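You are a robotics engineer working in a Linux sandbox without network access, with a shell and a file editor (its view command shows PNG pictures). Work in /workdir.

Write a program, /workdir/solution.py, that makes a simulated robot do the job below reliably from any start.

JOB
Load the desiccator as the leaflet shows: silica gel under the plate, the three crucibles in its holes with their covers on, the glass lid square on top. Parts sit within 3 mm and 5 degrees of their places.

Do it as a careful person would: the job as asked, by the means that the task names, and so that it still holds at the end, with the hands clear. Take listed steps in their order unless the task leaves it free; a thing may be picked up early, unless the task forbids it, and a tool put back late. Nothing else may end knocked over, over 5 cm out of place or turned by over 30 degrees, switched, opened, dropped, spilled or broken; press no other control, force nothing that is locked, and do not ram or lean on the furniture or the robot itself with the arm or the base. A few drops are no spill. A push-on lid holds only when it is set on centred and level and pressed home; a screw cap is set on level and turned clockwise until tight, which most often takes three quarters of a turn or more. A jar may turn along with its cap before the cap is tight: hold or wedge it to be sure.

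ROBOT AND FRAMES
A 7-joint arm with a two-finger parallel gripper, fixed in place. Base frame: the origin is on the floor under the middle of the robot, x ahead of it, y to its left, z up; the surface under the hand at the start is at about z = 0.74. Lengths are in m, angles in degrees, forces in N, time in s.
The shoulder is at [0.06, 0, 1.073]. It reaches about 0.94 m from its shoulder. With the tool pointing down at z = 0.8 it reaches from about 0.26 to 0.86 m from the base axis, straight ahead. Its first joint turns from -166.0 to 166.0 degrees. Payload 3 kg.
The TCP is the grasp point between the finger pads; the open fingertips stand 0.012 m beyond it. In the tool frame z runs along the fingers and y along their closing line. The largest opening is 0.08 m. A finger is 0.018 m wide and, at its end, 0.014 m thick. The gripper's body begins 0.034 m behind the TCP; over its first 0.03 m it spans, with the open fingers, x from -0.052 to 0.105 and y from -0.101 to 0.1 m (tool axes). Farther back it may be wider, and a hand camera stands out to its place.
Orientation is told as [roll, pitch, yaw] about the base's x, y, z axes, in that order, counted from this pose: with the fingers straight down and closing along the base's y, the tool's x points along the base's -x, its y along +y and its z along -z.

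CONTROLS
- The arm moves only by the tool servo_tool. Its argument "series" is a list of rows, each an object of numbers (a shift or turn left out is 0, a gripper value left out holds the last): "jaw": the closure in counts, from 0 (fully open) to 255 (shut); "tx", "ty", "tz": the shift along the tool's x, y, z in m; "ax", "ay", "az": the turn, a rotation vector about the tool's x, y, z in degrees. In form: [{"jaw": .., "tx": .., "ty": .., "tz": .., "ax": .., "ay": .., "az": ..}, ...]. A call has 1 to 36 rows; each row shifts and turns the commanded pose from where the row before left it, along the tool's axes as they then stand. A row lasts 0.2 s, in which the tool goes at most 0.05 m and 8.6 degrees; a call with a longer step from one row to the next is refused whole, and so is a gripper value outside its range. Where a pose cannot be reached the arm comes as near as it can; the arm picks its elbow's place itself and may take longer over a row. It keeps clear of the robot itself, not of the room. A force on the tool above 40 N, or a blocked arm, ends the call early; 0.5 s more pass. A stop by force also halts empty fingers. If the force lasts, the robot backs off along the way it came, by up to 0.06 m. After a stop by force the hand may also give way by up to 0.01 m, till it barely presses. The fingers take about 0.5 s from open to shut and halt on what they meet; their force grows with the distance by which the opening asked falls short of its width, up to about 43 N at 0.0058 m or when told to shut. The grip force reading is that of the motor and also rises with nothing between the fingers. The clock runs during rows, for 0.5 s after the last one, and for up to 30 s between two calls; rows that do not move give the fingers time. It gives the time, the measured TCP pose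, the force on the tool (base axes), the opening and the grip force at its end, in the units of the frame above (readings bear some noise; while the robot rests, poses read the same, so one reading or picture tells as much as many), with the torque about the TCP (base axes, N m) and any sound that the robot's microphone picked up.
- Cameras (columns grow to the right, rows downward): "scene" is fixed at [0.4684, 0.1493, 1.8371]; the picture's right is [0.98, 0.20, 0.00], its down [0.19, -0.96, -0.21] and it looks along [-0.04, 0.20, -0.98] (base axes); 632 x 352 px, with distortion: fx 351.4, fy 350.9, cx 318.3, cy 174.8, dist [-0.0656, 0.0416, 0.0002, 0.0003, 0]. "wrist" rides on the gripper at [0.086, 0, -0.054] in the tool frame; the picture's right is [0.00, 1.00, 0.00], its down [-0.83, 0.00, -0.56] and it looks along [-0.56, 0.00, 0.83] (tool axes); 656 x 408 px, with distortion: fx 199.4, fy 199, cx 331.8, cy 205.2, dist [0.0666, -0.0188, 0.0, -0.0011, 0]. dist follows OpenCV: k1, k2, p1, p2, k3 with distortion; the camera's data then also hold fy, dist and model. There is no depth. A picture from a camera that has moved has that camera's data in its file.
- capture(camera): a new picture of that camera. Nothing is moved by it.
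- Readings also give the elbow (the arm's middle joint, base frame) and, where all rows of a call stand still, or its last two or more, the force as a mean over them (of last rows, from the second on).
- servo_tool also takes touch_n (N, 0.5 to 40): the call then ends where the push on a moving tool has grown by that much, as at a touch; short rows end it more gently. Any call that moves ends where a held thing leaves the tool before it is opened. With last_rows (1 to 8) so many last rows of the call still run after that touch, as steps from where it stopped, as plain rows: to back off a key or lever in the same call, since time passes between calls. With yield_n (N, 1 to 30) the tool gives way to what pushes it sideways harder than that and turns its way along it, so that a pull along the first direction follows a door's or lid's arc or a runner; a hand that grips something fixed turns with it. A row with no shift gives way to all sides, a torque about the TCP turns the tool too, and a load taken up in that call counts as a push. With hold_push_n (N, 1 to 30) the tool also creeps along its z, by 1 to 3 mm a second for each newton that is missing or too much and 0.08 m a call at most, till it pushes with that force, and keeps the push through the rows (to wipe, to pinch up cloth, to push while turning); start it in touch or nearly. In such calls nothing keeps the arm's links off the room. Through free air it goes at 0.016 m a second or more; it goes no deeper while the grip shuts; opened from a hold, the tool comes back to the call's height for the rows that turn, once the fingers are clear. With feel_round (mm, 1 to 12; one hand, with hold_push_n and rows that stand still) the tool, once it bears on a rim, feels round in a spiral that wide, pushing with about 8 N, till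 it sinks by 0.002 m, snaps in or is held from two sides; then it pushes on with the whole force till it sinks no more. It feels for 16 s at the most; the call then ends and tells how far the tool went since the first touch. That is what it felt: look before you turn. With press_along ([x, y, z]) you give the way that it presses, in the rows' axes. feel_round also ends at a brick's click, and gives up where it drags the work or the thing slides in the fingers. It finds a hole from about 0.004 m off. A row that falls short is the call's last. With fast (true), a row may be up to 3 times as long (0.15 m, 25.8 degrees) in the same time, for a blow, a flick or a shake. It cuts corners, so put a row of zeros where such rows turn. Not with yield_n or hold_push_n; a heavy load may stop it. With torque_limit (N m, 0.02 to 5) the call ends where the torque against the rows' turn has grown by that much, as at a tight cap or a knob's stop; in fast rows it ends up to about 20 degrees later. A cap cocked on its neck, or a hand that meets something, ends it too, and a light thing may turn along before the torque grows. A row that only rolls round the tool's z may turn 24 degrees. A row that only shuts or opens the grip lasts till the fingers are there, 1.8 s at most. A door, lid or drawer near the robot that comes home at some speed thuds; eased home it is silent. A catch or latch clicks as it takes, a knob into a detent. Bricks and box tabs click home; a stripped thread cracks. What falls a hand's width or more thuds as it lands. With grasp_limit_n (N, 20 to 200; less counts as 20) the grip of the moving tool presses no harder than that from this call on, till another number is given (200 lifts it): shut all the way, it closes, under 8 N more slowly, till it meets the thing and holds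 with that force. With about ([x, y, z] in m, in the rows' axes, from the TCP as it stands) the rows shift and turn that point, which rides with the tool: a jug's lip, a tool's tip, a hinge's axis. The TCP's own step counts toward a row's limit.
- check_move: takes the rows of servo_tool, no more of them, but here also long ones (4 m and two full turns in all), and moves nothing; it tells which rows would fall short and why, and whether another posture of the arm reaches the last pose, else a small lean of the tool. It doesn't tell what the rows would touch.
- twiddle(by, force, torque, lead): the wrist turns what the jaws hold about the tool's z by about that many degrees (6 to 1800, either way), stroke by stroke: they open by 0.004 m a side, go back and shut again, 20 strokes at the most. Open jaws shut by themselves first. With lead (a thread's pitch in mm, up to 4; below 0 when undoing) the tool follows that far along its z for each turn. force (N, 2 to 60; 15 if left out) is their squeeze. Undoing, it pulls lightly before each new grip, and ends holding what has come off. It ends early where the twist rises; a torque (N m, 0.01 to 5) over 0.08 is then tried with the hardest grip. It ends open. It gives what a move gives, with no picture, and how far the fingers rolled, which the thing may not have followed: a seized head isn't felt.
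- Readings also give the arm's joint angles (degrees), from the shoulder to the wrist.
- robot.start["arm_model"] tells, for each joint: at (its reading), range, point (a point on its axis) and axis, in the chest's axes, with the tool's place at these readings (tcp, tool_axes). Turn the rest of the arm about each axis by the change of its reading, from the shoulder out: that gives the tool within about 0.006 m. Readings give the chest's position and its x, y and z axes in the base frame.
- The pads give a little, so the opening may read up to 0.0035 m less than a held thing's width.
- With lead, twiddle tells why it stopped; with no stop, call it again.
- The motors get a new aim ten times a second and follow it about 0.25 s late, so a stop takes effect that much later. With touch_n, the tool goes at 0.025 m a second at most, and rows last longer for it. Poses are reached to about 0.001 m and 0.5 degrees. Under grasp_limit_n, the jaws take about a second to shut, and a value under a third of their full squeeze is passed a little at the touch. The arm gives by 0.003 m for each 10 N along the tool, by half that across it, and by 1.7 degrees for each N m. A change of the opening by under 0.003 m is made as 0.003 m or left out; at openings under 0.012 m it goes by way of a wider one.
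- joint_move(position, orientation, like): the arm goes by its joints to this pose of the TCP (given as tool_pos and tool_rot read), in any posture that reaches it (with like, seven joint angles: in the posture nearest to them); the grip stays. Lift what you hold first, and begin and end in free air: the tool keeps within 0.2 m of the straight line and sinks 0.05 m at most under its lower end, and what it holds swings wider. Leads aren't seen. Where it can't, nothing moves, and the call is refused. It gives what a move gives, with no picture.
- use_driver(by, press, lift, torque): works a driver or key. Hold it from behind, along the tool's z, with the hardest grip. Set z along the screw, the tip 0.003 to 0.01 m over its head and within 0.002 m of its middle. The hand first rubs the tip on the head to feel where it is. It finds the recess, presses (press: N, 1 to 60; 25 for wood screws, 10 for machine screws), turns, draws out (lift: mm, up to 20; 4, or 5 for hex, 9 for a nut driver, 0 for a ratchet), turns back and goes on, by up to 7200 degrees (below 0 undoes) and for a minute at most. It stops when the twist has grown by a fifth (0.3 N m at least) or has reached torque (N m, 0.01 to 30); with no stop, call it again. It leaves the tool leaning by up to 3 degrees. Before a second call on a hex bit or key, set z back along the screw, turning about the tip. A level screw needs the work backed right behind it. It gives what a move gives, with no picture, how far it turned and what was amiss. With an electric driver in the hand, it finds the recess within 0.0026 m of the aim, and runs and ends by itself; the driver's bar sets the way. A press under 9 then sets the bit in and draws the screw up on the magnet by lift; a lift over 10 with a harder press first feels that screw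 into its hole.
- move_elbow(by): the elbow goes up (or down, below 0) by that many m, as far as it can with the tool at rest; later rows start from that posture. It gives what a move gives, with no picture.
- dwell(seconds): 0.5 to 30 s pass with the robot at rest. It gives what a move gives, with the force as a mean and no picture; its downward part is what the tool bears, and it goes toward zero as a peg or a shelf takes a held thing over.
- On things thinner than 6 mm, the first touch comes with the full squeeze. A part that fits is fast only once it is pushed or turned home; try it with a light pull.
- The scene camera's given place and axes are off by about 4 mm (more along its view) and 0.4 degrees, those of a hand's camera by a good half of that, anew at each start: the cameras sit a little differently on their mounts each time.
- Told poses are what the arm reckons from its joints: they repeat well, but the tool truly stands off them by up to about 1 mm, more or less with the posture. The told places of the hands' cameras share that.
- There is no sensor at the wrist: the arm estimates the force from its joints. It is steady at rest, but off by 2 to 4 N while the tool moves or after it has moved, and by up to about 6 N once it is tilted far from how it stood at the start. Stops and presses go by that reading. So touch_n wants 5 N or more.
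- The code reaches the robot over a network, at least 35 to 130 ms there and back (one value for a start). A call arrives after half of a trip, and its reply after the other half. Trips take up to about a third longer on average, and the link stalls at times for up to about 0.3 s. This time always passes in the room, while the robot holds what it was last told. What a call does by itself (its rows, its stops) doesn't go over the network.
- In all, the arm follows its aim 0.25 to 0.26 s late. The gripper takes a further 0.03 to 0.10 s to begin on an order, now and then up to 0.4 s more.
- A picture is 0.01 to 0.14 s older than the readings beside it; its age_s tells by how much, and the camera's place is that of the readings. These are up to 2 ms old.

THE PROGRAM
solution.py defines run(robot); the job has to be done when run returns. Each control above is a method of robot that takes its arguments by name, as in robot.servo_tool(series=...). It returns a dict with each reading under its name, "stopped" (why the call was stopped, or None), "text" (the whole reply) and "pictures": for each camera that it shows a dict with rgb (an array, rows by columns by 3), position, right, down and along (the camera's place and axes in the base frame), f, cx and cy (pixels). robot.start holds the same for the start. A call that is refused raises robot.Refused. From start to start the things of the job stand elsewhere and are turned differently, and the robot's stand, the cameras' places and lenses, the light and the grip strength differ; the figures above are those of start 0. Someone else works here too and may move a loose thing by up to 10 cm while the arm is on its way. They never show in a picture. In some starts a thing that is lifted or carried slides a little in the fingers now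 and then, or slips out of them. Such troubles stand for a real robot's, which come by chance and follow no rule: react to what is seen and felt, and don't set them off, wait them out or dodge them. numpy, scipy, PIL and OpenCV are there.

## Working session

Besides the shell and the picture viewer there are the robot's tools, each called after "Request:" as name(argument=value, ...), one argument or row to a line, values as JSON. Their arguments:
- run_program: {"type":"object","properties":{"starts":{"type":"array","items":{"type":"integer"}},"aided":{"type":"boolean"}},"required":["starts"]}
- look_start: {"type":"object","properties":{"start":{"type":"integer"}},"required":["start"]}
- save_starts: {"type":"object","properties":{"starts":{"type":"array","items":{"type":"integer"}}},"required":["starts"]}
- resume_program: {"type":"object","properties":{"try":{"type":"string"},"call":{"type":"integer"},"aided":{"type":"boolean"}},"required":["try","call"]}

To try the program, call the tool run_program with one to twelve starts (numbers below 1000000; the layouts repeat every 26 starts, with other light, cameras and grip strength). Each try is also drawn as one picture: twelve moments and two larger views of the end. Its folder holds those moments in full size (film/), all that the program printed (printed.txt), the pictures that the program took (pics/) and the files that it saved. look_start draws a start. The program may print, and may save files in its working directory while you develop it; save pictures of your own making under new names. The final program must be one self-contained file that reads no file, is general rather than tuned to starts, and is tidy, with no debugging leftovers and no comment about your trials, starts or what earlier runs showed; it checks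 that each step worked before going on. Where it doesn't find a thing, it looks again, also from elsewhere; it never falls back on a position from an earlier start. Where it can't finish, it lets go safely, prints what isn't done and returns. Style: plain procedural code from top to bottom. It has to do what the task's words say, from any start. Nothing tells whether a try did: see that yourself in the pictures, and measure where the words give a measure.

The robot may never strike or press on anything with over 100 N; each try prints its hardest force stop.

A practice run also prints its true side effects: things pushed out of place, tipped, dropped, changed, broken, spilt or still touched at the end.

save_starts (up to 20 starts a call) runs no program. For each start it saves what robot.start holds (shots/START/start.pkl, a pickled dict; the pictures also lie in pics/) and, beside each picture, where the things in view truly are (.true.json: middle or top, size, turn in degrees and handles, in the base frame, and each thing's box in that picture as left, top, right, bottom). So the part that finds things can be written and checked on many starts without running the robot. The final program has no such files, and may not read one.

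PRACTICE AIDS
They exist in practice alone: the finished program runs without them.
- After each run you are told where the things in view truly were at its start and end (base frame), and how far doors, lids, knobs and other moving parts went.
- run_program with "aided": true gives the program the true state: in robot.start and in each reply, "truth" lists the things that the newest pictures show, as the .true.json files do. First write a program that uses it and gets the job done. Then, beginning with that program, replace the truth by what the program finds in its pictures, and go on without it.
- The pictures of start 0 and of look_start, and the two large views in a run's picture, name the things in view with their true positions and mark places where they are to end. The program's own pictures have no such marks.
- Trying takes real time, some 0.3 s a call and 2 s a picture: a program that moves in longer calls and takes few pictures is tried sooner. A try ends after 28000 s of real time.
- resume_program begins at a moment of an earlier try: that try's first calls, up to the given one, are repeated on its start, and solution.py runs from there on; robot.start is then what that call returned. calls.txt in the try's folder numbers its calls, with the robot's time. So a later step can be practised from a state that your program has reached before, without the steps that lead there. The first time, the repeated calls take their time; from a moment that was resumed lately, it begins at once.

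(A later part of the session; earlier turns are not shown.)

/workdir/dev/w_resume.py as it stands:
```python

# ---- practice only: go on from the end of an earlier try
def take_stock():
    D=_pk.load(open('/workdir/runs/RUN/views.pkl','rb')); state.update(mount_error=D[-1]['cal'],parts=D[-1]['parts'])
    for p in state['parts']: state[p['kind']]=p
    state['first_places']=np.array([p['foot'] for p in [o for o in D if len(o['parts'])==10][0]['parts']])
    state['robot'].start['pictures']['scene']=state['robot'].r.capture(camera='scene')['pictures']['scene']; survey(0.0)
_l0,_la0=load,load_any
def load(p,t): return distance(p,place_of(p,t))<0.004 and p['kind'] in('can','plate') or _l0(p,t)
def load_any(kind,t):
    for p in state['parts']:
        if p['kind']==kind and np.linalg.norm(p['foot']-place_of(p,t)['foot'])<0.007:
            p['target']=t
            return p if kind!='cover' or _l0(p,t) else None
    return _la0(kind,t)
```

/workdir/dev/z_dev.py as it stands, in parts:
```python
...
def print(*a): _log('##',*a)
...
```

```bash
cd /workdir; sed -n 1400,1680p solution.py; cat res.sh; cat dev/last.sh
```

```text
            return False
        aimed = place_of(part, target)
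        over = new_part(part["kind"], aimed["foot"] * FLAT + CARRY_HEIGHT * UP)
        point, axes = hand_pose_for(over, choice[1], lean)
        travel(point, axes, point[2])
        view = look()
        if not holding():
            return False
        watch_hold(view)
        if target[0] is not None and not track_support(view, target[0]):
            return False
        if distance(place_of(part, target), aimed) < 0.005 and lower(part, target, choice[1], lean) and holding():
            state["held"] = None
            set_jaws(GRIPS[part["kind"]]["release"])
            part["foot"][2] = min(part["foot"][2], max(aimed["foot"][2], TABLE + TRAY_FLOOR / 2))
            return True
        if not holding():
            return False
        if distance(place_of(part, target), aimed) < 0.005:
            blocked.append(choice[1])
    return False


def open_and_rise(opening):
    """Let go of what is in the hand, where it is, and lift the hand clear."""
    holding()
    state["held"] = None
    set_jaws(max(state["width"], opening))
    rise(clear_height(), step=0.015)


def set_down_here(opening):
    """Lower the held part, if any, until it rests on something, and let it go."""
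    if holding():
        drop = -extent(state["held"], -UP) - TABLE + 0.003
        move(state["point"] - drop * UP, step=0.004, touch=6.0)
    open_and_rise(opening)


def let_go(part, source, lean):
    """Set a part that is still in the hand back on the table, and lift the open hand clear."""
    for spot in [source] + free_spots(part)[:3] if holding() else ():
        if holding() and put_down(part, spot, lean):
            break
    set_down_here(GRIPS[part["kind"]]["release"])


def is_seated(part, target, strict=False):
    """Look whether a part sits at its target; in doubt, from a second side too. A crucible that is
    upright and at the right depth is centred by its hole, wherever the plate has shifted within its play."""
    most_gap, most_tilt = (0.0022, 2.5) if strict else (0.0027, 4.0)
    weights = [0.35, 0.35, 1.0] if part["kind"] == "crucible" else 1.0
    rise(clear_height(), step=0.015)
    views = []
    for side in (0.0, 80.0):
        swivel = swivel_of(state["point"], state["axes"])
        at_hand = not side and np.linalg.norm((state["point"] - part["foot"])[:2]) < 0.02
        views.append(look() if at_hand else look_down_on(part, side if swivel < 40.0 else 0.0))
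        if part["kind"] != "lid":
            track_bowl(views[-1])
        place = place_of(part, target)
        found = sight(views, place, others_than(part), 0.008, 0.0007 if len(views) == 1 else 0.002)
        if found is not None:
            set_pose(part, found)
            gap = np.linalg.norm((middle_of(found) - middle_of(place)) * weights)
            if gap < (most_gap if side else 0.0018) and tilt_of(found) < (most_tilt if side else 2.5):
                set_pose(part, locate(views, levelled(dict(found, foot=found["foot"] * FLAT + place["foot"] * UP)),
                                      others_than(part), 0.002, 0.0001, 0.1)[0])
                print(f"The {part['kind']} sits within {1000 * distance(part, place):.1f} mm of its place.")
                return True
    print(f"The {part['kind']} does not sit right.")
    return False


def slide_can(can, target):
    """Slide the can towards its place on the bowl's floor, where the fingers cannot get round it: the
    open hand is rolled so that one fingertip presses on the can's top. Returns False if there is no room."""
    offset = (place_of(can, target)["foot"] - can["foot"]) * FLAT
    way = offset / np.linalg.norm(offset)
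    stroke = way * min(np.linalg.norm(offset) + 0.0003, 0.015)
    top = to_base(can, SOLIDS["can"][0][2] * UP)
    hand, others = hand_points(FULL_OPENING), others_than(can)
    choices = []
    for side in (-1, 1):
        swivel = swivel_of(top, np.column_stack([way, side * way, UP]))
        for roll in (12.0, 15.0, 18.0, 21.0) if SWIVEL_RANGE[0] <= swivel <= SWIVEL_RANGE[1] else ():
            axes = turn(np.cross(UP, way) * np.radians(roll)) @ tool_axes(top, swivel)
            for behind in np.arange(0.004, 0.0161, 0.002):
                point = top - behind * way - axes @ [0.0, side * (FULL_OPENING / 2 + 0.014), 0.012]
                gap = min(room_at(point + shift, axes, hand, others) for shift in (0 * way, stroke, 0.06 * UP))
                if gap > 0.002:
                    choices.append((min(gap, 0.006) - 2e-6 * abs(swivel) + 0.01 * behind, point, axes))
    if not choices:
        return False
    _, point, axes = max(choices, key=lambda choice: choice[0])
    travel(point + 0.06 * UP, axes, clear_height() + 0.02, FULL_OPENING)
    found, score = locate([look()], state["bowl"], others_than(state["bowl"]), 0.006, 0.0002, 0.1)
    if score > 0.25 and distance(found, state["bowl"]) < 0.003:
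        move(point + 0.008 * UP, axes, step=0.005, touch=8.0)
        if state["point"][2] < point[2] + 0.010:
            move(point - 0.006 * UP, axes, step=0.002, touch=8.0)
        if state["point"][2] < point[2] + 0.003:
            move(state["point"] - 0.001 * UP, step=0.001)
            move(state["point"] + stroke - 0.0005 * UP, step=0.003)
            can["foot"] = can["foot"] + stroke
    rise(clear_height() + 0.02, step=0.015)
    return True


def draw_nearer(can):
    """Draw the can in with the tips of the shut fingers, where it stands too far out to be gripped.
    Returns False if they do not reach it either."""
    outward = direction(bearing(can["foot"]))
    top = to_base(can, SOLIDS["can"][0][2] * UP)
    axes = tool_axes(top, 180.0, -48.0)
    tip = axes @ [-0.009, 0.0, 0.012]
    point = within_reach(top - 0.010 * outward - 0.002 * UP - tip, axes)
    hand, stroke = hand_points(0.0), -0.045 * outward
    room = min(room_at(point + shift, axes, hand, others_than(can)) for shift in (0 * stroke, stroke))
    if (top - point - tip) @ outward > footprint(can) - 0.001 or room < 0.002:
        return False
    travel(point + 0.03 * UP, axes, clear_height(), 0.0)
    found = sight([look()], can, others_than(can), 0.006)
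    if found is not None and distance(found, can) < 0.006:
        move(point - 0.003 * UP, axes, step=0.002, touch=6.0)
        move(state["point"] - 0.0015 * UP, step=0.001)
        move(state["point"] + stroke - 0.001 * UP, step=0.004)
        can["foot"] = can["foot"] + stroke
    rise(clear_height(), step=0.015)
    return True


def retrieve(part, target):
    """Find a part after it was missed, slipped or did not seat. Returns False if it is nowhere to be seen."""
    bowl = state["bowl"]
    if distance(part, bowl) < footprint(bowl) + 0.02:
        view = look_down_on(bowl)
        if not track_bowl(view):
            if not find_bowl_again():
                return False
            view = look_down_on(bowl)
        found = sight([view], place_of(part, target) if part["kind"] == "can" else part, others_than(part), 0.03)
        if found is not None and distance(found, bowl) < footprint(bowl) and not has_fallen(found):
            set_pose(part, found)
            return True
    return find_again(part)


def carry(part, target, blocked):
    """One go at taking a part to its target, or part of the way. Returns False if there is no way to."""
    for most_turn in (3.0, 5.0, 10.0):
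        stop, plan = target, plan_grip(part, target, blocked)
        if plan is None:
            stop, plan = plan_stopover(part, target, blocked)
        if plan is None:
            return part["kind"] == "can" and draw_nearer(part)
        found = come_over(part, *plan)
        if found is None:
            print(f"The {part['kind']} is not where it was.")
            return True
        as_planned = distance(found, part) < 0.006 and angle_between(found, part) < most_turn
        set_pose(part, found)
        if as_planned:
            break
    source = (None, part["foot"].copy())
    offset = part["foot"] - place_of(part, target)["foot"]
    if as_planned and part["kind"] == "crucible" and np.linalg.norm(offset) < 0.008:
        set_upright(part, target, *plan, blocked)
    elif as_planned and not (pick_up(part, *plan, blocked) and put_down(part, stop, plan[1])):
        still_held = holding()
        let_go(part, source, plan[1])
        return not still_held or find_bowl_again()
    return True


def take_off(cover, crucible, blocked):
    """Take a cover that sits askew back to the table, and see to the crucible, which may lean.
    Returns False if there is no way to."""
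    spot = next((spot for spot in free_spots(cover)[:5] if plan_grip(cover, spot, blocked)), None)
    if spot is None or not carry(cover, spot, blocked):
        return False
    return rests_on(cover, crucible) or keep_seated(crucible, strict=True)


def keep_seated(part, strict=False):
    """Look whether a part still sits where it was put, and put it right if not. Returns whether it sits there."""
    target = part["target"]
    return is_seated(part, target, strict) or (retrieve(part, target) and load(part, target))


def load(part, target):
    """Bring a part to its target, again if need be, at first aiming well within the tolerance.
    Returns whether it sits there."""
    part["target"] = target
    blocked, misses = [], 0
    for _ in range(16):
        if part["kind"] == "can" and distance(part, state["bowl"]) < BOWL_INSIDE:
            going = slide_can(part, target)
        elif has_fallen(part):
            going = right_fallen(part)
        elif rests_on(part, target[0]):
            going = take_off(part, target[0], blocked)
        else:
            going = carry(part, target, blocked)
        if distance(part, place_of(part, target)) < 0.007 and not has_fallen(part):
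            if is_seated(part, target, strict=going and misses < 3):
                return True
            misses += 1
        if not going or not retrieve(part, target):
            return False
        if distance(part, place_of(part, target)) < 0.0018 and is_seated(part, target, strict=True):
            return True
    return False


# ---------------------------------------------------------------- the job

def load_any(kind, target):
    """Bring one of the loose parts of a kind to a target: first those that the arm has to stretch for, as
    they need most room in the bowl, then the nearest. Returns the part, or None."""
    def rank(part):
        return reachable(*grip_pose(levelled(part), 0.0, 0.0)), distance(part, state["bowl"])

    for part in 2 * sorted(loose_parts(kind), key=rank):
        if load(part, target):
            return part
        if distance(part, state["bowl"]) < BOWL_INSIDE:
            break
    return None


def load_set(kind, targets):
    """Bring a part of a kind to each target, then check that the later ones have not upset the earlier.
    Returns the parts, or None."""
    parts = []
    for target in targets:
        parts.append(load_any(kind, target))
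        if parts[-1] is None:
            return None
    return parts if all(keep_seated(part) for part in parts[:-1]) else None


def load_all():
    """Load the parts in the leaflet's order. Returns what is amiss, or None."""
    bowl, plate = state["bowl"], state["plate"]
    if not load(state["can"], (bowl, BOWL_FLOOR * UP)):
        return "the silica gel is not in its place"
    if not load(plate, (bowl, BOWL_LEDGE * UP)):
        return "the plate is not on its ledge"
    holes = sorted(hole_places(), key=lambda hole: -np.linalg.norm(to_base(plate, hole) - state["shoulder"]))
    crucibles = load_set("crucible", [(plate, hole - CRUCIBLE_SINK * UP) for hole in holes])
    if crucibles is None:
        return "a crucible is not in its hole"
    mouth = (SOLIDS["crucible"][0][2] - COVER_SINK) * UP
    if load_set("cover", [(crucible, mouth) for crucible in crucibles]) is None:
        return "a cover is not on its crucible"
    if not load(state["lid"], (bowl, BOWL_RIM * UP)):
        return "the lid is not on the bowl"
    return None


def run(robot):
    shoulder = np.add(robot.start["chest position"], robot.start["arm_model"]["point"][1])
    state.update(robot=robot, shoulder=shoulder, mount_error=np.zeros(6), mounts=[], parts=[], held=None)
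    take_reading(robot.start)
    try:
        amiss = take_stock() or load_all()
    except robot.Refused as refusal:
        amiss = f"a move was refused ({refusal})"
        set_down_here(state["width"] + 0.012)
    rise(clear_height())
    park = state["shoulder"] * FLAT + 0.5 * direction(bearing(state["point"])) + 1.05 * UP
    move(park, tool_axes(park))
    print("The desiccator is loaded." if amiss is None else f"Not done: {amiss}; the steps after that are left.")
#!/bin/bash
cd /workdir; ./build.sh dev >/dev/null; sed "s/RUN/$1/" dev/w_resume.py >> solution.py; tail -1 runs/$1/calls.txt
#!/bin/bash
cd /workdir; r=${2:-$(ls runs | tail -1)}; echo $r; grep -v "^ *locate" runs/$r/log.txt | sed -E 's/^ *(> [a-z_]+) .*\) ?(.*)$/\1 \2/; s/^ +//; s/, /,/g; s/crucible/c/g; s/stopped in row [0-9]+: the//' | grep -E "CHAOS|right_f|draw_n|move.*(force|left|block|short)|< hunt|< find |SOUND|seated,|Error|< load" | cut -c1-130 | head -${1:-30}
```

```bash
cd /workdir; cat > /tmp/m53.py <<'E'
import numpy as np
# start: bowl, plate(x,y,turn), lid, covers
D={167:((.708,-.081),(.708,-.083,-96),(.708,-.082),[(.747,-.088),(.685,-.115),(.692,-.048)]),
168:((.495,.385),(.495,.384,-56),(.495,.384),[(.528,.405),(.46,.401),(.498,.345)]),
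169:((.583,.411),(.584,.41,-59),(.583,.411),[(.618,.431),(.55,.43),(.585,.372)]),
170:((.431,.479),(.432,.478,-52),(.431,.479),[(.464,.502),(.397,.492),(.439,.439)]),
171:((.479,.416),(.48,.417,-48),(.48,.417),[(.509,.443),(.444,.429),(.489,.379)]),
172:((.539,.344),(.541,.344,-54),(.54,.343),[(.574,.368),(.547,.306),(.507,.36)]),
173:((.571,.378),(.571,.379,-48),(.571,.379),[(.6,.406),(.58,.342),(.533,.391)]),
174:((.45,.417),(.452,.416,-57),(.451,.418),[(.485,.438),(.417,.434),(.454,.378)]),
175:((.539,.466),(.54,.468,-57),(.54,.466),[(.506,.487),(.573,.49),(.543,.43)]),
176:((.561,.429),(.56,.431,-54),(.561,.429),[(.524,.447),(.592,.454),(.564,.393)]),
177:((.593,.402),(.593,.4,-48),(.594,.402),[(.622,.425),(.602,.362),(.557,.413)]),
178:((.564,.5),(.565,.5,-47),(.565,.501),[(.595,.527),(.529,.512),(.575,.463)])}
for s,(b,p,l,cs) in D.items():
    b=np.array(b);holes=[np.array(p[:2])+.039*np.array([np.cos(a),np.sin(a)]) for a in np.radians(p[2]+90+np.arange(3)*120)]
    print(s,'plate %.1f lid %.1f'%(1e3*np.linalg.norm(p[:2]-b),1e3*np.linalg.norm(l-b)),'covers vs holes',[round(1e3*min(np.linalg.norm(np.array(c)-h) for h in holes),1) for c in cs])
E
python3 /tmp/m53.py; cmp solution.py runs/053_start177/solution.py && echo same
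```

```text
167 plate 2.0 lid 1.0 covers vs holes [np.float64(0.9), np.float64(0.5), np.float64(0.6)]
168 plate 1.0 lid 1.0 covers vs holes [np.float64(1.0), np.float64(0.1), np.float64(0.3)]
169 plate 1.4 lid 0.0 covers vs holes [np.float64(1.1), np.float64(1.1), np.float64(1.0)]
170 plate 1.4 lid 0.0 covers vs holes [np.float64(1.3), np.float64(1.3), np.float64(1.6)]
171 plate 1.4 lid 1.4 covers vs holes [np.float64(0.1), np.float64(1.1), np.float64(0.9)]
172 plate 2.0 lid 1.4 covers vs holes [np.float64(1.8), np.float64(2.1), np.float64(1.6)]
173 plate 1.0 lid 1.0 covers vs holes [np.float64(0.9), np.float64(1.5), np.float64(0.9)]
174 plate 2.2 lid 1.4 covers vs holes [np.float64(0.8), np.float64(0.4), np.float64(0.9)]
175 plate 2.2 lid 1.0 covers vs holes [np.float64(1.5), np.float64(0.8), np.float64(1.3)]
176 plate 2.2 lid 0.0 covers vs holes [np.float64(0.4), np.float64(0.5), np.float64(0.8)]
177 plate 2.0 lid 1.0 covers vs holes [np.float64(1.1), np.float64(0.9), np.float64(1.4)]
178 plate 1.0 lid 1.4 covers vs holes [np.float64(1.5), np.float64(1.4), np.float64(1.6)]
same
```

View /workdir/runs/053_start172/film.png

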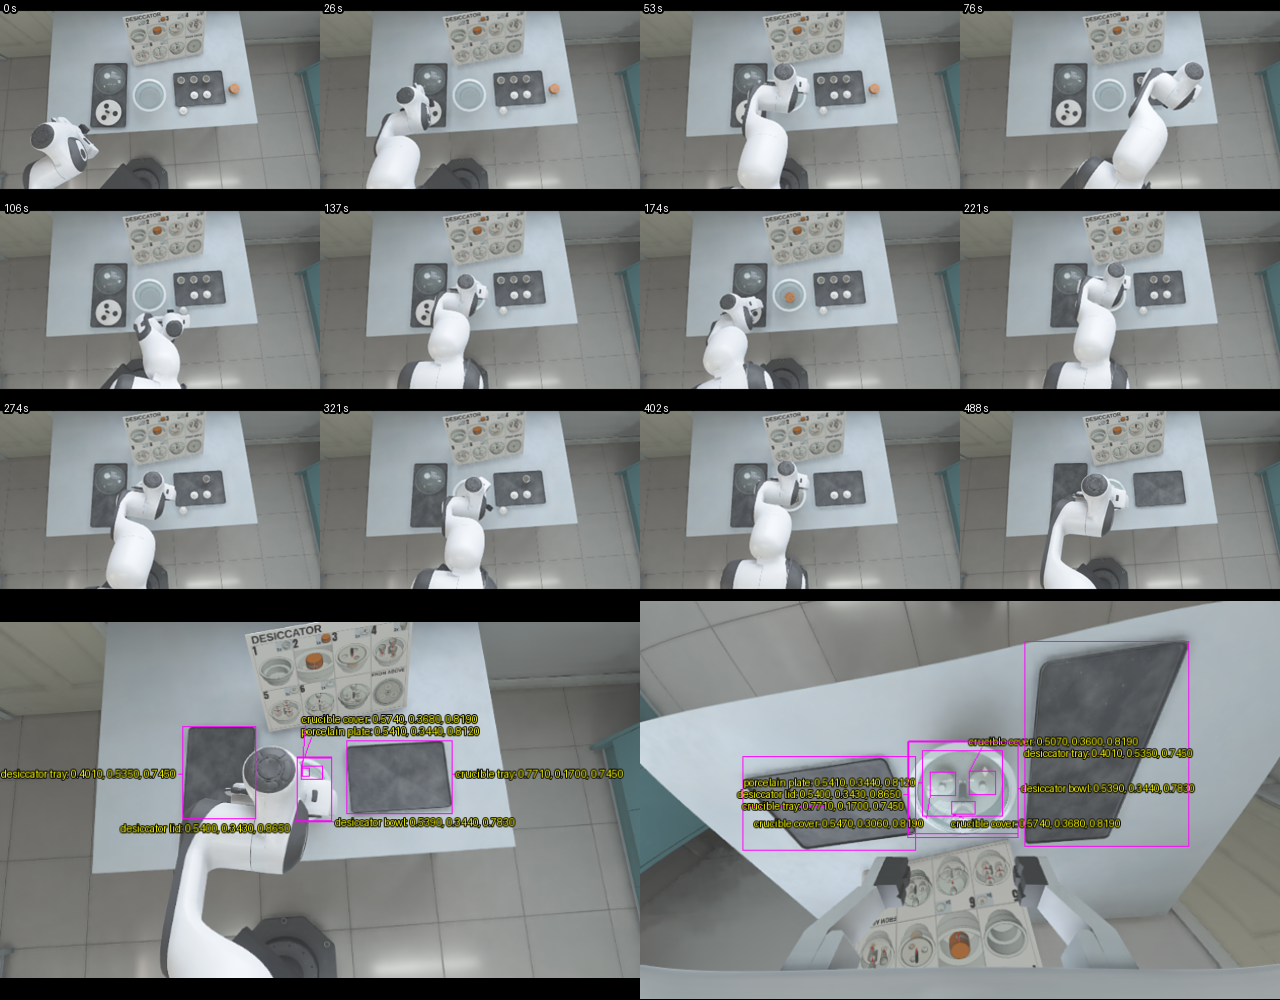

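Request:
run_program(
  starts=[179,180,181,182,183,184,185,186,187,188,189,190],
  aided=false,
)

```text
start 179: the program ran to its end; ended at 385 s after 254 calls; force stops 0; side effects: none; picture: runs/054_start179/film.png
truly, at the start (base frame, m): desiccator bowl middle [0.528, 0.324, 0.783], turned -50.0 degrees; silica gel can middle [0.938, -0.006, 0.755], turned 117.0 degrees; porcelain plate middle [0.299, 0.409, 0.77], turned -20.0 degrees; crucible middle [0.725, 0.204, 0.764], turned -45.0 degrees; crucible cover middle [0.605, 0.085, 0.751], turned -164.0 degrees; crucible middle [0.776, 0.153, 0.764], turned -45.0 degrees; crucible cover middle [0.717, 0.093, 0.755], turned -45.0 degrees; crucible middle [0.827, 0.102, 0.764], turned -45.0 degrees; crucible cover middle [0.769, 0.041, 0.755], turned -45.0 degrees; desiccator lid middle [0.424, 0.558, 0.783], turned -40.0 degrees
truly, at the end (base frame, m): desiccator bowl middle [0.528, 0.324, 0.783], turned -50.0 degrees; porcelain plate middle [0.529, 0.326, 0.812], turned -45.0 degrees; crucible cover middle [0.557, 0.355, 0.819], turned -137.0 degrees; crucible cover middle [0.539, 0.289, 0.819], turned -48.0 degrees; crucible cover middle [0.491, 0.337, 0.819], turned -11.0 degrees; desiccator lid middle [0.529, 0.325, 0.865], turned -62.0 degrees; desiccator tray middle [0.367, 0.491, 0.745], turned -40.0 degrees
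The can sits within 0.8 mm of its place.
The plate sits within 0.9 mm of its place.
The crucible sits within 0.3 mm of its place.
The crucible sits within 0.9 mm of its place.
The crucible sits within 0.7 mm of its place.
The crucible sits within 0.5 mm of its place.
The crucible sits within 1.3 mm of its place.
The cover sits within 0.3 mm of its place.
The cover is not where it was.
The cover sits within 0.4 mm of its place.
The cover sits within 0.6 mm of its place.
The cover sits within 0.7 mm of its place.
The cover sits within 0.7 mm of its place.
The lid sits within 1.3 mm of its place.
The desiccator is loaded.

start 180: the program ran to its end; ended at 451 s after 299 calls; force stops 0; side effects: none; picture: runs/054_start180/film.png
truly, at the start (base frame, m): desiccator bowl middle [0.512, 0.472, 0.783], turned -60.0 degrees; silica gel can middle [0.836, 0.078, 0.755], turned -87.0 degrees; porcelain plate middle [0.257, 0.606, 0.77], turned -18.0 degrees; crucible middle [0.69, 0.38, 0.764], turned -45.0 degrees; crucible cover middle [0.605, 0.292, 0.755], turned -22.0 degrees; crucible middle [0.741, 0.33, 0.764], turned -45.0 degrees; crucible cover middle [0.682, 0.27, 0.755], turned -45.0 degrees; crucible middle [0.792, 0.279, 0.764], turned -45.0 degrees; crucible cover middle [0.734, 0.218, 0.755], turned -45.0 degrees; desiccator lid middle [0.376, 0.759, 0.783], turned -38.0 degrees; desiccator tray middle [0.322, 0.689, 0.745], turned -38.0 degrees
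truly, at the end (base frame, m): desiccator bowl middle [0.512, 0.472, 0.783], turned -60.0 degrees; porcelain plate middle [0.512, 0.473, 0.812], turned -44.0 degrees; crucible cover middle [0.539, 0.502, 0.819], turned -3.0 degrees; crucible middle [0.474, 0.482, 0.794], turned -73.0 degrees; crucible cover middle [0.475, 0.483, 0.819], turned -27.0 degrees; crucible middle [0.523, 0.436, 0.794], turned 44.0 degrees; crucible cover middle [0.524, 0.437, 0.819], turned -15.0 degrees; desiccator lid middle [0.512, 0.473, 0.865], turned -58.0 degrees
The can does not sit right.
The can does not sit right.
The can does not sit right.
The can sits within 0.6 mm of its place.
The plate sits within 1.4 mm of its place.
The crucible is not where it was.
The crucible sits within 0.3 mm of its place.
The crucible sits within 1.0 mm of its place.
The crucible does not sit right.
The crucible does not sit right.
The crucible sits within 0.9 mm of its place.
The crucible sits within 0.6 mm of its place.
The crucible sits within 2.2 mm of its place.
The cover sits within 0.6 mm of its place.
The cover sits within 0.4 mm of its place.
The cover sits within 0.5 mm of its place.
The cover sits within 1.0 mm of its place.
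The cover sits within 0.5 mm of its place.
The lid has left the fingers.
The lid sits within 1.3 mm of its place.
The desiccator is loaded.

start 181: the program ran to its end; ended at 356 s after 244 calls; force stops 0; side effects: none; picture: runs/054_start181/film.png
truly, at the start (base frame, m): desiccator bowl middle [0.427, 0.383, 0.783], turned -37.0 degrees; silica gel can middle [0.688, 0.052, 0.759], turned 49.0 degrees; porcelain plate middle [0.2, 0.529, 0.77], turned -29.0 degrees; crucible middle [0.635, 0.293, 0.764], turned -51.0 degrees; crucible cover middle [0.521, 0.168, 0.751], turned -139.0 degrees; crucible middle [0.681, 0.237, 0.764], turned -51.0 degrees; crucible cover middle [0.616, 0.184, 0.755], turned -51.0 degrees; crucible middle [0.726, 0.181, 0.764], turned -51.0 degrees; crucible cover middle [0.662, 0.127, 0.755], turned -51.0 degrees; desiccator lid middle [0.347, 0.655, 0.783], turned -49.0 degrees
truly, at the end (base frame, m): desiccator bowl middle [0.427, 0.383, 0.783], turned -37.0 degrees; porcelain plate middle [0.428, 0.385, 0.812], turned -58.0 degrees; crucible cover middle [0.461, 0.406, 0.819], turned -114.0 degrees; crucible cover middle [0.394, 0.403, 0.819], turned -12.0 degrees; crucible cover middle [0.43, 0.347, 0.819], turned -19.0 degrees; desiccator lid middle [0.427, 0.384, 0.865], turned -70.0 degrees; desiccator tray middle [0.28, 0.597, 0.745], turned -49.0 degrees; crucible tray middle [0.67, 0.184, 0.745], turned -51.0 degrees
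The can does not sit right.
The can sits within 1.0 mm of its place.
The plate sits within 1.6 mm of its place.
The crucible sits within 0.1 mm of its place.
The crucible sits within 1.1 mm of its place.
The crucible does not sit right.
The crucible sits within 0.6 mm of its place.
The crucible sits within 0.2 mm of its place.
The crucible sits within 0.9 mm of its place.
The cover sits within 0.5 mm of its place.
The cover sits within 0.2 mm of its place.
The cover sits within 0.1 mm of its place.
The cover sits within 0.5 mm of its place.
The cover sits within 0.3 mm of its place.
The lid sits within 0.7 mm of its place.
The desiccator is loaded.

start 182: the program ran to its end; ended at 457 s after 303 calls; force stops 0; side effects: none; picture: runs/054_start182/film.png
truly, at the start (base frame, m): desiccator bowl middle [0.516, 0.454, 0.783], turned -26.0 degrees; silica gel can middle [0.808, 0.092, 0.755], turned -9.0 degrees; porcelain plate middle [0.262, 0.552, 0.77], turned -21.0 degrees; crucible middle [0.655, 0.345, 0.764], turned -45.0 degrees; crucible cover middle [0.55, 0.224, 0.753], turned -169.0 degrees; crucible middle [0.706, 0.294, 0.764], turned -45.0 degrees; crucible cover middle [0.646, 0.235, 0.755], turned -45.0 degrees; crucible middle [0.757, 0.243, 0.764], turned -45.0 degrees; crucible cover middle [0.699, 0.182, 0.755], turned -45.0 degrees; desiccator lid middle [0.389, 0.699, 0.783], turned -41.0 degrees
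truly, at the end (base frame, m): desiccator bowl middle [0.516, 0.455, 0.783], turned -26.0 degrees; porcelain plate middle [0.516, 0.455, 0.812], turned -47.0 degrees; crucible cover middle [0.545, 0.482, 0.819], turned -167.0 degrees; crucible middle [0.478, 0.467, 0.794], turned -59.0 degrees; crucible cover middle [0.479, 0.467, 0.819], turned -27.0 degrees; crucible middle [0.524, 0.417, 0.794], turned 46.0 degrees; crucible cover middle [0.525, 0.418, 0.819], turned -19.0 degrees; desiccator lid middle [0.516, 0.455, 0.865], turned -61.0 degrees; desiccator tray middle [0.331, 0.632, 0.745], turned -41.0 degrees; crucible tray middle [0.7, 0.241, 0.745], turned -45.0 degrees
The can sits within 0.8 mm of its place.
The plate sits within 1.5 mm of its place.
The crucible sits within 1.2 mm of its place.
The crucible has left the fingers.
A crucible lies on its side.
The crucible has left the fingers.
The crucible does not sit right.
The crucible sits within 2.6 mm of its place.
The crucible does not sit right.
The crucible sits within 1.2 mm of its place.
The crucible sits within 1.4 mm of its place.
The crucible sits within 3.5 mm of its place.
The cover sits within 0.4 mm of its place.
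The cover sits within 1.3 mm of its place.
The cover sits within 0.7 mm of its place.
The cover sits within 0.6 mm of its place.
The cover sits within 1.5 mm of its place.
The lid sits within 0.5 mm of its place.
The desiccator is loaded.

start 183: the program ran to its end; ended at 378 s after 245 calls; force stops 0; side effects: none; picture: runs/054_start183/film.png
truly, at the start (base frame, m): desiccator bowl middle [0.503, 0.501, 0.783], turned -32.0 degrees; silica gel can middle [0.885, 0.156, 0.755], turned -30.0 degrees; porcelain plate middle [0.227, 0.577, 0.77], turned -15.0 degrees; crucible middle [0.655, 0.345, 0.764], turned -45.0 degrees; crucible cover middle [0.518, 0.247, 0.751], turned -119.0 degrees; crucible middle [0.706, 0.294, 0.764], turned -45.0 degrees; crucible cover middle [0.646, 0.235, 0.755], turned -45.0 degrees; crucible middle [0.757, 0.243, 0.764], turned -45.0 degrees; crucible cover middle [0.699, 0.182, 0.755], turned -45.0 degrees; desiccator lid middle [0.338, 0.736, 0.783], turned -35.0 degrees; desiccator tray middle [0.287, 0.664, 0.745], turned -35.0 degrees
truly, at the end (base frame, m): desiccator bowl middle [0.503, 0.501, 0.783], turned -32.0 degrees; porcelain plate middle [0.505, 0.501, 0.812], turned -40.0 degrees; crucible cover middle [0.53, 0.53, 0.819], turned -98.0 degrees; crucible middle [0.518, 0.464, 0.794], turned 58.0 degrees; crucible cover middle [0.518, 0.464, 0.819], turned -21.0 degrees; crucible middle [0.466, 0.508, 0.794], turned -73.0 degrees; crucible cover middle [0.467, 0.508, 0.819], turned -17.0 degrees; desiccator lid middle [0.503, 0.501, 0.865], turned -56.0 degrees; desiccator tray middle [0.287, 0.664, 0.745], turned -35.0 degrees
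The can sits within 0.7 mm of its place.
The plate sits within 1.2 mm of its place.
The crucible sits within 1.0 mm of its place.
The crucible sits within 0.7 mm of its place.
The crucible sits within 1.3 mm of its place.
The crucible sits within 0.6 mm of its place.
The crucible sits within 1.2 mm of its place.
The cover sits within 1.0 mm of its place.
The cover sits within 0.6 mm of its place.
The cover sits within 0.7 mm of its place.
The cover sits within 1.0 mm of its place.
The cover sits within 0.6 mm of its place.
The lid sits within 0.4 mm of its place.
The desiccator is loaded.

start 184: the program ran to its end; ended at 394 s after 262 calls; force stops 0; side effects: none; picture: runs/054_start184/film.png
truly, at the start (base frame, m): desiccator bowl middle [0.549, 0.521, 0.783], turned -51.0 degrees; silica gel can middle [0.854, 0.118, 0.755], turned 174.0 degrees; porcelain plate middle [0.244, 0.629, 0.77], turned -37.0 degrees; crucible middle [0.694, 0.369, 0.764], turned -43.0 degrees; crucible cover middle [0.621, 0.218, 0.753], turned 111.0 degrees; crucible middle [0.747, 0.32, 0.764], turned -43.0 degrees; crucible cover middle [0.69, 0.258, 0.755], turned -43.0 degrees; crucible middle [0.8, 0.271, 0.764], turned -43.0 degrees; crucible cover middle [0.744, 0.208, 0.755], turned -43.0 degrees; desiccator lid middle [0.407, 0.734, 0.783], turned -57.0 degrees
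truly, at the end (base frame, m): desiccator bowl middle [0.549, 0.521, 0.783], turned -51.0 degrees; porcelain plate middle [0.548, 0.52, 0.812], turned -64.0 degrees; crucible middle [0.583, 0.537, 0.794], turned -27.0 degrees; crucible cover middle [0.516, 0.542, 0.819], turned 123.0 degrees; crucible middle [0.516, 0.542, 0.794], turned -93.0 degrees; crucible cover middle [0.583, 0.538, 0.819], turned -18.0 degrees; crucible middle [0.545, 0.481, 0.794], turned 21.0 degrees; crucible cover middle [0.545, 0.482, 0.819], turned -14.0 degrees; desiccator lid middle [0.549, 0.522, 0.865], turned -75.0 degrees; desiccator tray middle [0.333, 0.686, 0.745], turned -57.0 degrees
The can sits within 1.6 mm of its place.
The plate sits within 0.5 mm of its place.
The crucible sits within 0.6 mm of its place.
The crucible sits within 0.9 mm of its place.
The crucible does not sit right.
The crucible does not sit right.
The crucible sits within 1.1 mm of its place.
The crucible sits within 1.3 mm of its place.
The crucible sits within 1.8 mm of its place.
The cover sits within 0.7 mm of its place.
The cover sits within 0.7 mm of its place.
The cover sits within 0.4 mm of its place.
The cover sits within 0.8 mm of its place.
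The cover sits within 0.7 mm of its place.
The lid sits within 1.2 mm of its place.
The desiccator is loaded.

start 185: the program ran to its end; ended at 352 s after 224 calls; force stops 0; side effects: none; picture: runs/054_start185/film.png
truly, at the start (base frame, m): desiccator bowl middle [0.62, 0.345, 0.783], turned -47.0 degrees; silica gel can middle [0.859, 0.028, 0.759], turned 44.0 degrees; porcelain plate middle [0.337, 0.458, 0.77], turned -34.0 degrees; crucible middle [0.761, 0.239, 0.764], turned -45.0 degrees; crucible cover middle [0.69, 0.085, 0.753], turned 139.0 degrees; crucible middle [0.812, 0.188, 0.764], turned -45.0 degrees; crucible cover middle [0.752, 0.129, 0.755], turned -45.0 degrees; crucible middle [0.863, 0.137, 0.764], turned -45.0 degrees; crucible cover middle [0.805, 0.076, 0.755], turned -45.0 degrees; desiccator lid middle [0.494, 0.572, 0.783], turned -54.0 degrees; desiccator tray middle [0.423, 0.52, 0.745], turned -54.0 degrees
truly, at the end (base frame, m): desiccator bowl middle [0.62, 0.345, 0.783], turned -47.0 degrees; porcelain plate middle [0.618, 0.347, 0.812], turned -61.0 degrees; crucible middle [0.585, 0.367, 0.794], turned -82.0 degrees; crucible cover middle [0.585, 0.368, 0.819], turned 144.0 degrees; crucible middle [0.618, 0.308, 0.794], turned 31.0 degrees; crucible cover middle [0.652, 0.366, 0.819], turned -24.0 degrees; crucible cover middle [0.618, 0.309, 0.819], turned -15.0 degrees; desiccator lid middle [0.619, 0.346, 0.865], turned -76.0 degrees; desiccator tray middle [0.423, 0.52, 0.745], turned -54.0 degrees
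The can sits within 1.6 mm of its place.
The plate sits within 1.0 mm of its place.
The crucible sits within 1.0 mm of its place.
The crucible sits within 1.0 mm of its place.
The crucible sits within 1.9 mm of its place.
The crucible sits within 1.4 mm of its place.
The crucible sits within 1.3 mm of its place.
The cover sits within 0.4 mm of its place.
The cover sits within 0.8 mm of its place.
The cover sits within 0.6 mm of its place.
The cover sits within 0.2 mm of its place.
The cover sits within 0.8 mm of its place.
The lid sits within 0.4 mm of its place.
The desiccator is loaded.

start 186: the program ran to its end; ended at 362 s after 234 calls; force stops 0; side effects: none; picture: runs/054_start186/film.png
truly, at the start (base frame, m): desiccator bowl middle [0.474, 0.411, 0.783], turned -38.0 degrees; silica gel can middle [0.878, 0.115, 0.755], turned -17.0 degrees; porcelain plate middle [0.221, 0.485, 0.77], turned -25.0 degrees; crucible middle [0.619, 0.31, 0.764], turned -45.0 degrees; crucible cover middle [0.539, 0.24, 0.755], turned 64.0 degrees; crucible middle [0.67, 0.259, 0.764], turned -45.0 degrees; crucible cover middle [0.611, 0.199, 0.755], turned -45.0 degrees; crucible middle [0.721, 0.208, 0.764], turned -45.0 degrees; crucible cover middle [0.663, 0.147, 0.755], turned -45.0 degrees; desiccator lid middle [0.358, 0.623, 0.783], turned -45.0 degrees
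truly, at the end (base frame, m): desiccator bowl middle [0.474, 0.411, 0.783], turned -38.0 degrees; porcelain plate middle [0.474, 0.412, 0.812], turned -52.0 degrees; crucible cover middle [0.505, 0.436, 0.819], turned 44.0 degrees; crucible cover middle [0.438, 0.427, 0.819], turned -31.0 degrees; crucible cover middle [0.48, 0.375, 0.819], turned -16.0 degrees; desiccator lid middle [0.473, 0.412, 0.865], turned -64.0 degrees; desiccator tray middle [0.296, 0.56, 0.745], turned -45.0 degrees; crucible tray middle [0.665, 0.205, 0.745], turned -45.0 degrees
The can does not sit right.
The can sits within 0.7 mm of its place.
The plate sits within 0.4 mm of its place.
The crucible sits within 1.6 mm of its place.
The crucible sits within 0.7 mm of its place.
The crucible sits within 0.9 mm of its place.
The crucible sits within 0.4 mm of its place.
The crucible sits within 0.6 mm of its place.
The cover sits within 0.4 mm of its place.
The cover sits within 0.4 mm of its place.
The cover sits within 0.6 mm of its place.
The cover sits within 0.6 mm of its place.
The cover sits within 0.7 mm of its place.
The lid sits within 0.8 mm of its place.
The desiccator is loaded.

start 187: the program ran to its end; ended at 338 s after 227 calls; force stops 0; side effects: none; picture: runs/054_start187/film.png
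truly, at the start (base frame, m): desiccator bowl middle [0.498, 0.501, 0.783], turned -53.0 degrees; silica gel can middle [0.797, 0.055, 0.755], turned 66.0 degrees; porcelain plate middle [0.262, 0.58, 0.77], turned -24.0 degrees; crucible middle [0.69, 0.38, 0.764], turned -45.0 degrees; crucible cover middle [0.614, 0.296, 0.755], turned 161.0 degrees; crucible middle [0.741, 0.33, 0.764], turned -45.0 degrees; crucible cover middle [0.682, 0.27, 0.755], turned -45.0 degrees; crucible middle [0.792, 0.279, 0.764], turned -45.0 degrees; crucible cover middle [0.734, 0.218, 0.755], turned -45.0 degrees; desiccator lid middle [0.396, 0.719, 0.783], turned -44.0 degrees
truly, at the end (base frame, m): desiccator bowl middle [0.498, 0.501, 0.783], turned -53.0 degrees; porcelain plate middle [0.5, 0.502, 0.812], turned -46.0 degrees; crucible cover middle [0.528, 0.529, 0.819], turned -179.0 degrees; crucible middle [0.462, 0.513, 0.794], turned -72.0 degrees; crucible cover middle [0.462, 0.512, 0.819], turned -24.0 degrees; crucible middle [0.509, 0.464, 0.794], turned 40.0 degrees; crucible cover middle [0.51, 0.464, 0.819], turned -17.0 degrees; desiccator lid middle [0.498, 0.502, 0.865], turned -60.0 degrees; desiccator tray middle [0.335, 0.656, 0.745], turned -44.0 degrees
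The can sits within 0.5 mm of its place.
The plate sits within 1.1 mm of its place.
The crucible sits within 0.5 mm of its place.
The crucible sits within 0.9 mm of its place.
The crucible sits within 0.9 mm of its place.
The crucible sits within 0.9 mm of its place.
The crucible sits within 0.3 mm of its place.
The cover sits within 0.4 mm of its place.
The cover sits within 0.7 mm of its place.
The cover sits within 0.6 mm of its place.
The cover sits within 0.6 mm of its place.
The cover sits within 0.6 mm of its place.
The lid sits within 0.9 mm of its place.
The desiccator is loaded.

start 188: the program ran to its end; ended at 425 s after 286 calls; force stops 0; side effects: none; picture: runs/054_start188/film.png
truly, at the start (base frame, m): desiccator bowl middle [0.484, 0.503, 0.783], turned -48.0 degrees; silica gel can middle [0.727, 0.185, 0.759], turned -49.0 degrees; porcelain plate middle [0.196, 0.582, 0.77], turned -25.0 degrees; crucible middle [0.621, 0.371, 0.764], turned -49.0 degrees; crucible cover middle [0.556, 0.318, 0.755], turned -49.0 degrees; crucible middle [0.668, 0.317, 0.764], turned -49.0 degrees; crucible cover middle [0.605, 0.262, 0.755], turned -49.0 degrees; crucible middle [0.715, 0.263, 0.764], turned -49.0 degrees; crucible cover middle [0.653, 0.206, 0.755], turned -49.0 degrees; desiccator lid middle [0.333, 0.72, 0.783], turned -45.0 degrees; crucible tray middle [0.659, 0.264, 0.745], turned -49.0 degrees
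truly, at the end (base frame, m): desiccator bowl middle [0.484, 0.503, 0.783], turned -48.0 degrees; porcelain plate middle [0.484, 0.505, 0.812], turned -52.0 degrees; crucible cover middle [0.515, 0.529, 0.819], turned -55.0 degrees; crucible middle [0.448, 0.52, 0.794], turned -83.0 degrees; crucible cover middle [0.448, 0.521, 0.819], turned -14.0 degrees; crucible middle [0.49, 0.466, 0.794], turned 29.0 degrees; crucible cover middle [0.49, 0.467, 0.819], turned -20.0 degrees; desiccator lid middle [0.485, 0.504, 0.865], turned -67.0 degrees; desiccator tray middle [0.271, 0.657, 0.745], turned -45.0 degrees; crucible tray middle [0.659, 0.264, 0.745], turned -49.0 degrees
The can does not sit right.
The can sits within 1.5 mm of its place.
The plate sits within 1.6 mm of its place.
The crucible does not sit right.
The crucible does not sit right.
The crucible sits within 0.5 mm of its place.
The crucible sits within 1.1 mm of its place.
The crucible does not sit right.
The crucible sits within 1.0 mm of its place.
The crucible sits within 0.9 mm of its place.
The crucible sits within 1.4 mm of its place.
The cover sits within 0.4 mm of its place.
The cover sits within 1.1 mm of its place.
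The cover sits within 0.5 mm of its place.
The cover sits within 0.6 mm of its place.
The cover sits within 1.1 mm of its place.
The lid sits within 2.3 mm of its place.
The desiccator is loaded.

start 189: the program ran to its end; ended at 349 s after 221 calls; force stops 0; side effects: none; picture: runs/054_start189/film.png
truly, at the start (base frame, m): desiccator bowl middle [0.62, 0.458, 0.783], turned -48.0 degrees; silica gel can middle [0.883, 0.062, 0.755], turned 136.0 degrees; porcelain plate middle [0.338, 0.55, 0.77], turned -27.0 degrees; crucible middle [0.725, 0.345, 0.764], turned -45.0 degrees; crucible cover middle [0.56, 0.301, 0.751], turned 126.0 degrees; crucible middle [0.776, 0.294, 0.764], turned -45.0 degrees; crucible cover middle [0.717, 0.235, 0.755], turned -45.0 degrees; crucible middle [0.827, 0.243, 0.764], turned -45.0 degrees; crucible cover middle [0.769, 0.182, 0.755], turned -45.0 degrees; desiccator lid middle [0.481, 0.681, 0.783], turned -47.0 degrees; desiccator tray middle [0.416, 0.621, 0.745], turned -47.0 degrees
truly, at the end (base frame, m): desiccator bowl middle [0.62, 0.458, 0.783], turned -48.0 degrees; porcelain plate middle [0.621, 0.456, 0.812], turned -51.0 degrees; crucible middle [0.585, 0.471, 0.794], turned -53.0 degrees; crucible cover middle [0.651, 0.48, 0.819], turned 135.0 degrees; crucible middle [0.627, 0.418, 0.794], turned 35.0 degrees; crucible cover middle [0.586, 0.471, 0.819], turned -30.0 degrees; crucible cover middle [0.627, 0.417, 0.819], turned -23.0 degrees; desiccator lid middle [0.62, 0.458, 0.865], turned -67.0 degrees; desiccator tray middle [0.416, 0.621, 0.745], turned -47.0 degrees
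The can sits within 0.7 mm of its place.
The plate sits within 1.1 mm of its place.
The crucible sits within 1.2 mm of its place.
The crucible sits within 1.0 mm of its place.
The crucible sits within 0.3 mm of its place.
The crucible sits within 0.1 mm of its place.
The crucible sits within 1.1 mm of its place.
The cover sits within 1.2 mm of its place.
The cover sits within 0.5 mm of its place.
The cover sits within 0.5 mm of its place.
The cover sits within 0.9 mm of its place.
The cover sits within 0.5 mm of its place.
The lid sits within 0.8 mm of its place.
The desiccator is loaded.

start 190: the program ran to its end; ended at 525 s after 316 calls; force stops 0; side effects: none; picture: runs/054_start190/film.png
truly, at the start (base frame, m): desiccator bowl middle [0.575, 0.575, 0.783], turned -59.0 degrees; silica gel can middle [0.91, 0.244, 0.755], turned -96.0 degrees; porcelain plate middle [0.289, 0.663, 0.77], turned -28.0 degrees; crucible middle [0.69, 0.451, 0.764], turned -45.0 degrees; crucible cover middle [0.606, 0.363, 0.755], turned 102.0 degrees; crucible middle [0.741, 0.4, 0.764], turned -45.0 degrees; crucible cover middle [0.682, 0.341, 0.755], turned -45.0 degrees; crucible middle [0.792, 0.349, 0.764], turned -45.0 degrees; crucible cover middle [0.734, 0.288, 0.755], turned -45.0 degrees; desiccator lid middle [0.432, 0.794, 0.783], turned -48.0 degrees
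truly, at the end (base frame, m): desiccator bowl middle [0.548, 0.524, 0.783], turned -59.0 degrees; porcelain plate middle [0.548, 0.522, 0.812], turned -55.0 degrees; crucible middle [0.512, 0.538, 0.794], turned -82.0 degrees; crucible cover middle [0.581, 0.545, 0.819], turned 78.0 degrees; crucible middle [0.551, 0.483, 0.794], turned 21.0 degrees; crucible cover middle [0.513, 0.538, 0.819], turned -16.0 degrees; crucible cover middle [0.552, 0.483, 0.819], turned -24.0 degrees; desiccator lid middle [0.548, 0.524, 0.865], turned -66.0 degrees
The can does not sit right.
The can sits within 0.9 mm of its place.
The plate has left the fingers.
The plate sits within 1.3 mm of its place.
The crucible sits within 0.9 mm of its place.
The crucible does not sit right.
The crucible does not sit right.
The crucible sits within 0.5 mm of its place.
The crucible sits within 0.4 mm of its place.
The crucible sits within 0.4 mm of its place.
The crucible sits within 0.7 mm of its place.
The cover sits within 0.8 mm of its place.
The cover sits within 0.6 mm of its place.
The cover sits within 0.8 mm of its place.
The cover sits within 0.9 mm of its place.
The cover sits within 0.5 mm of its place.
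The lid sits within 0.1 mm of its place.
The desiccator is loaded.
```

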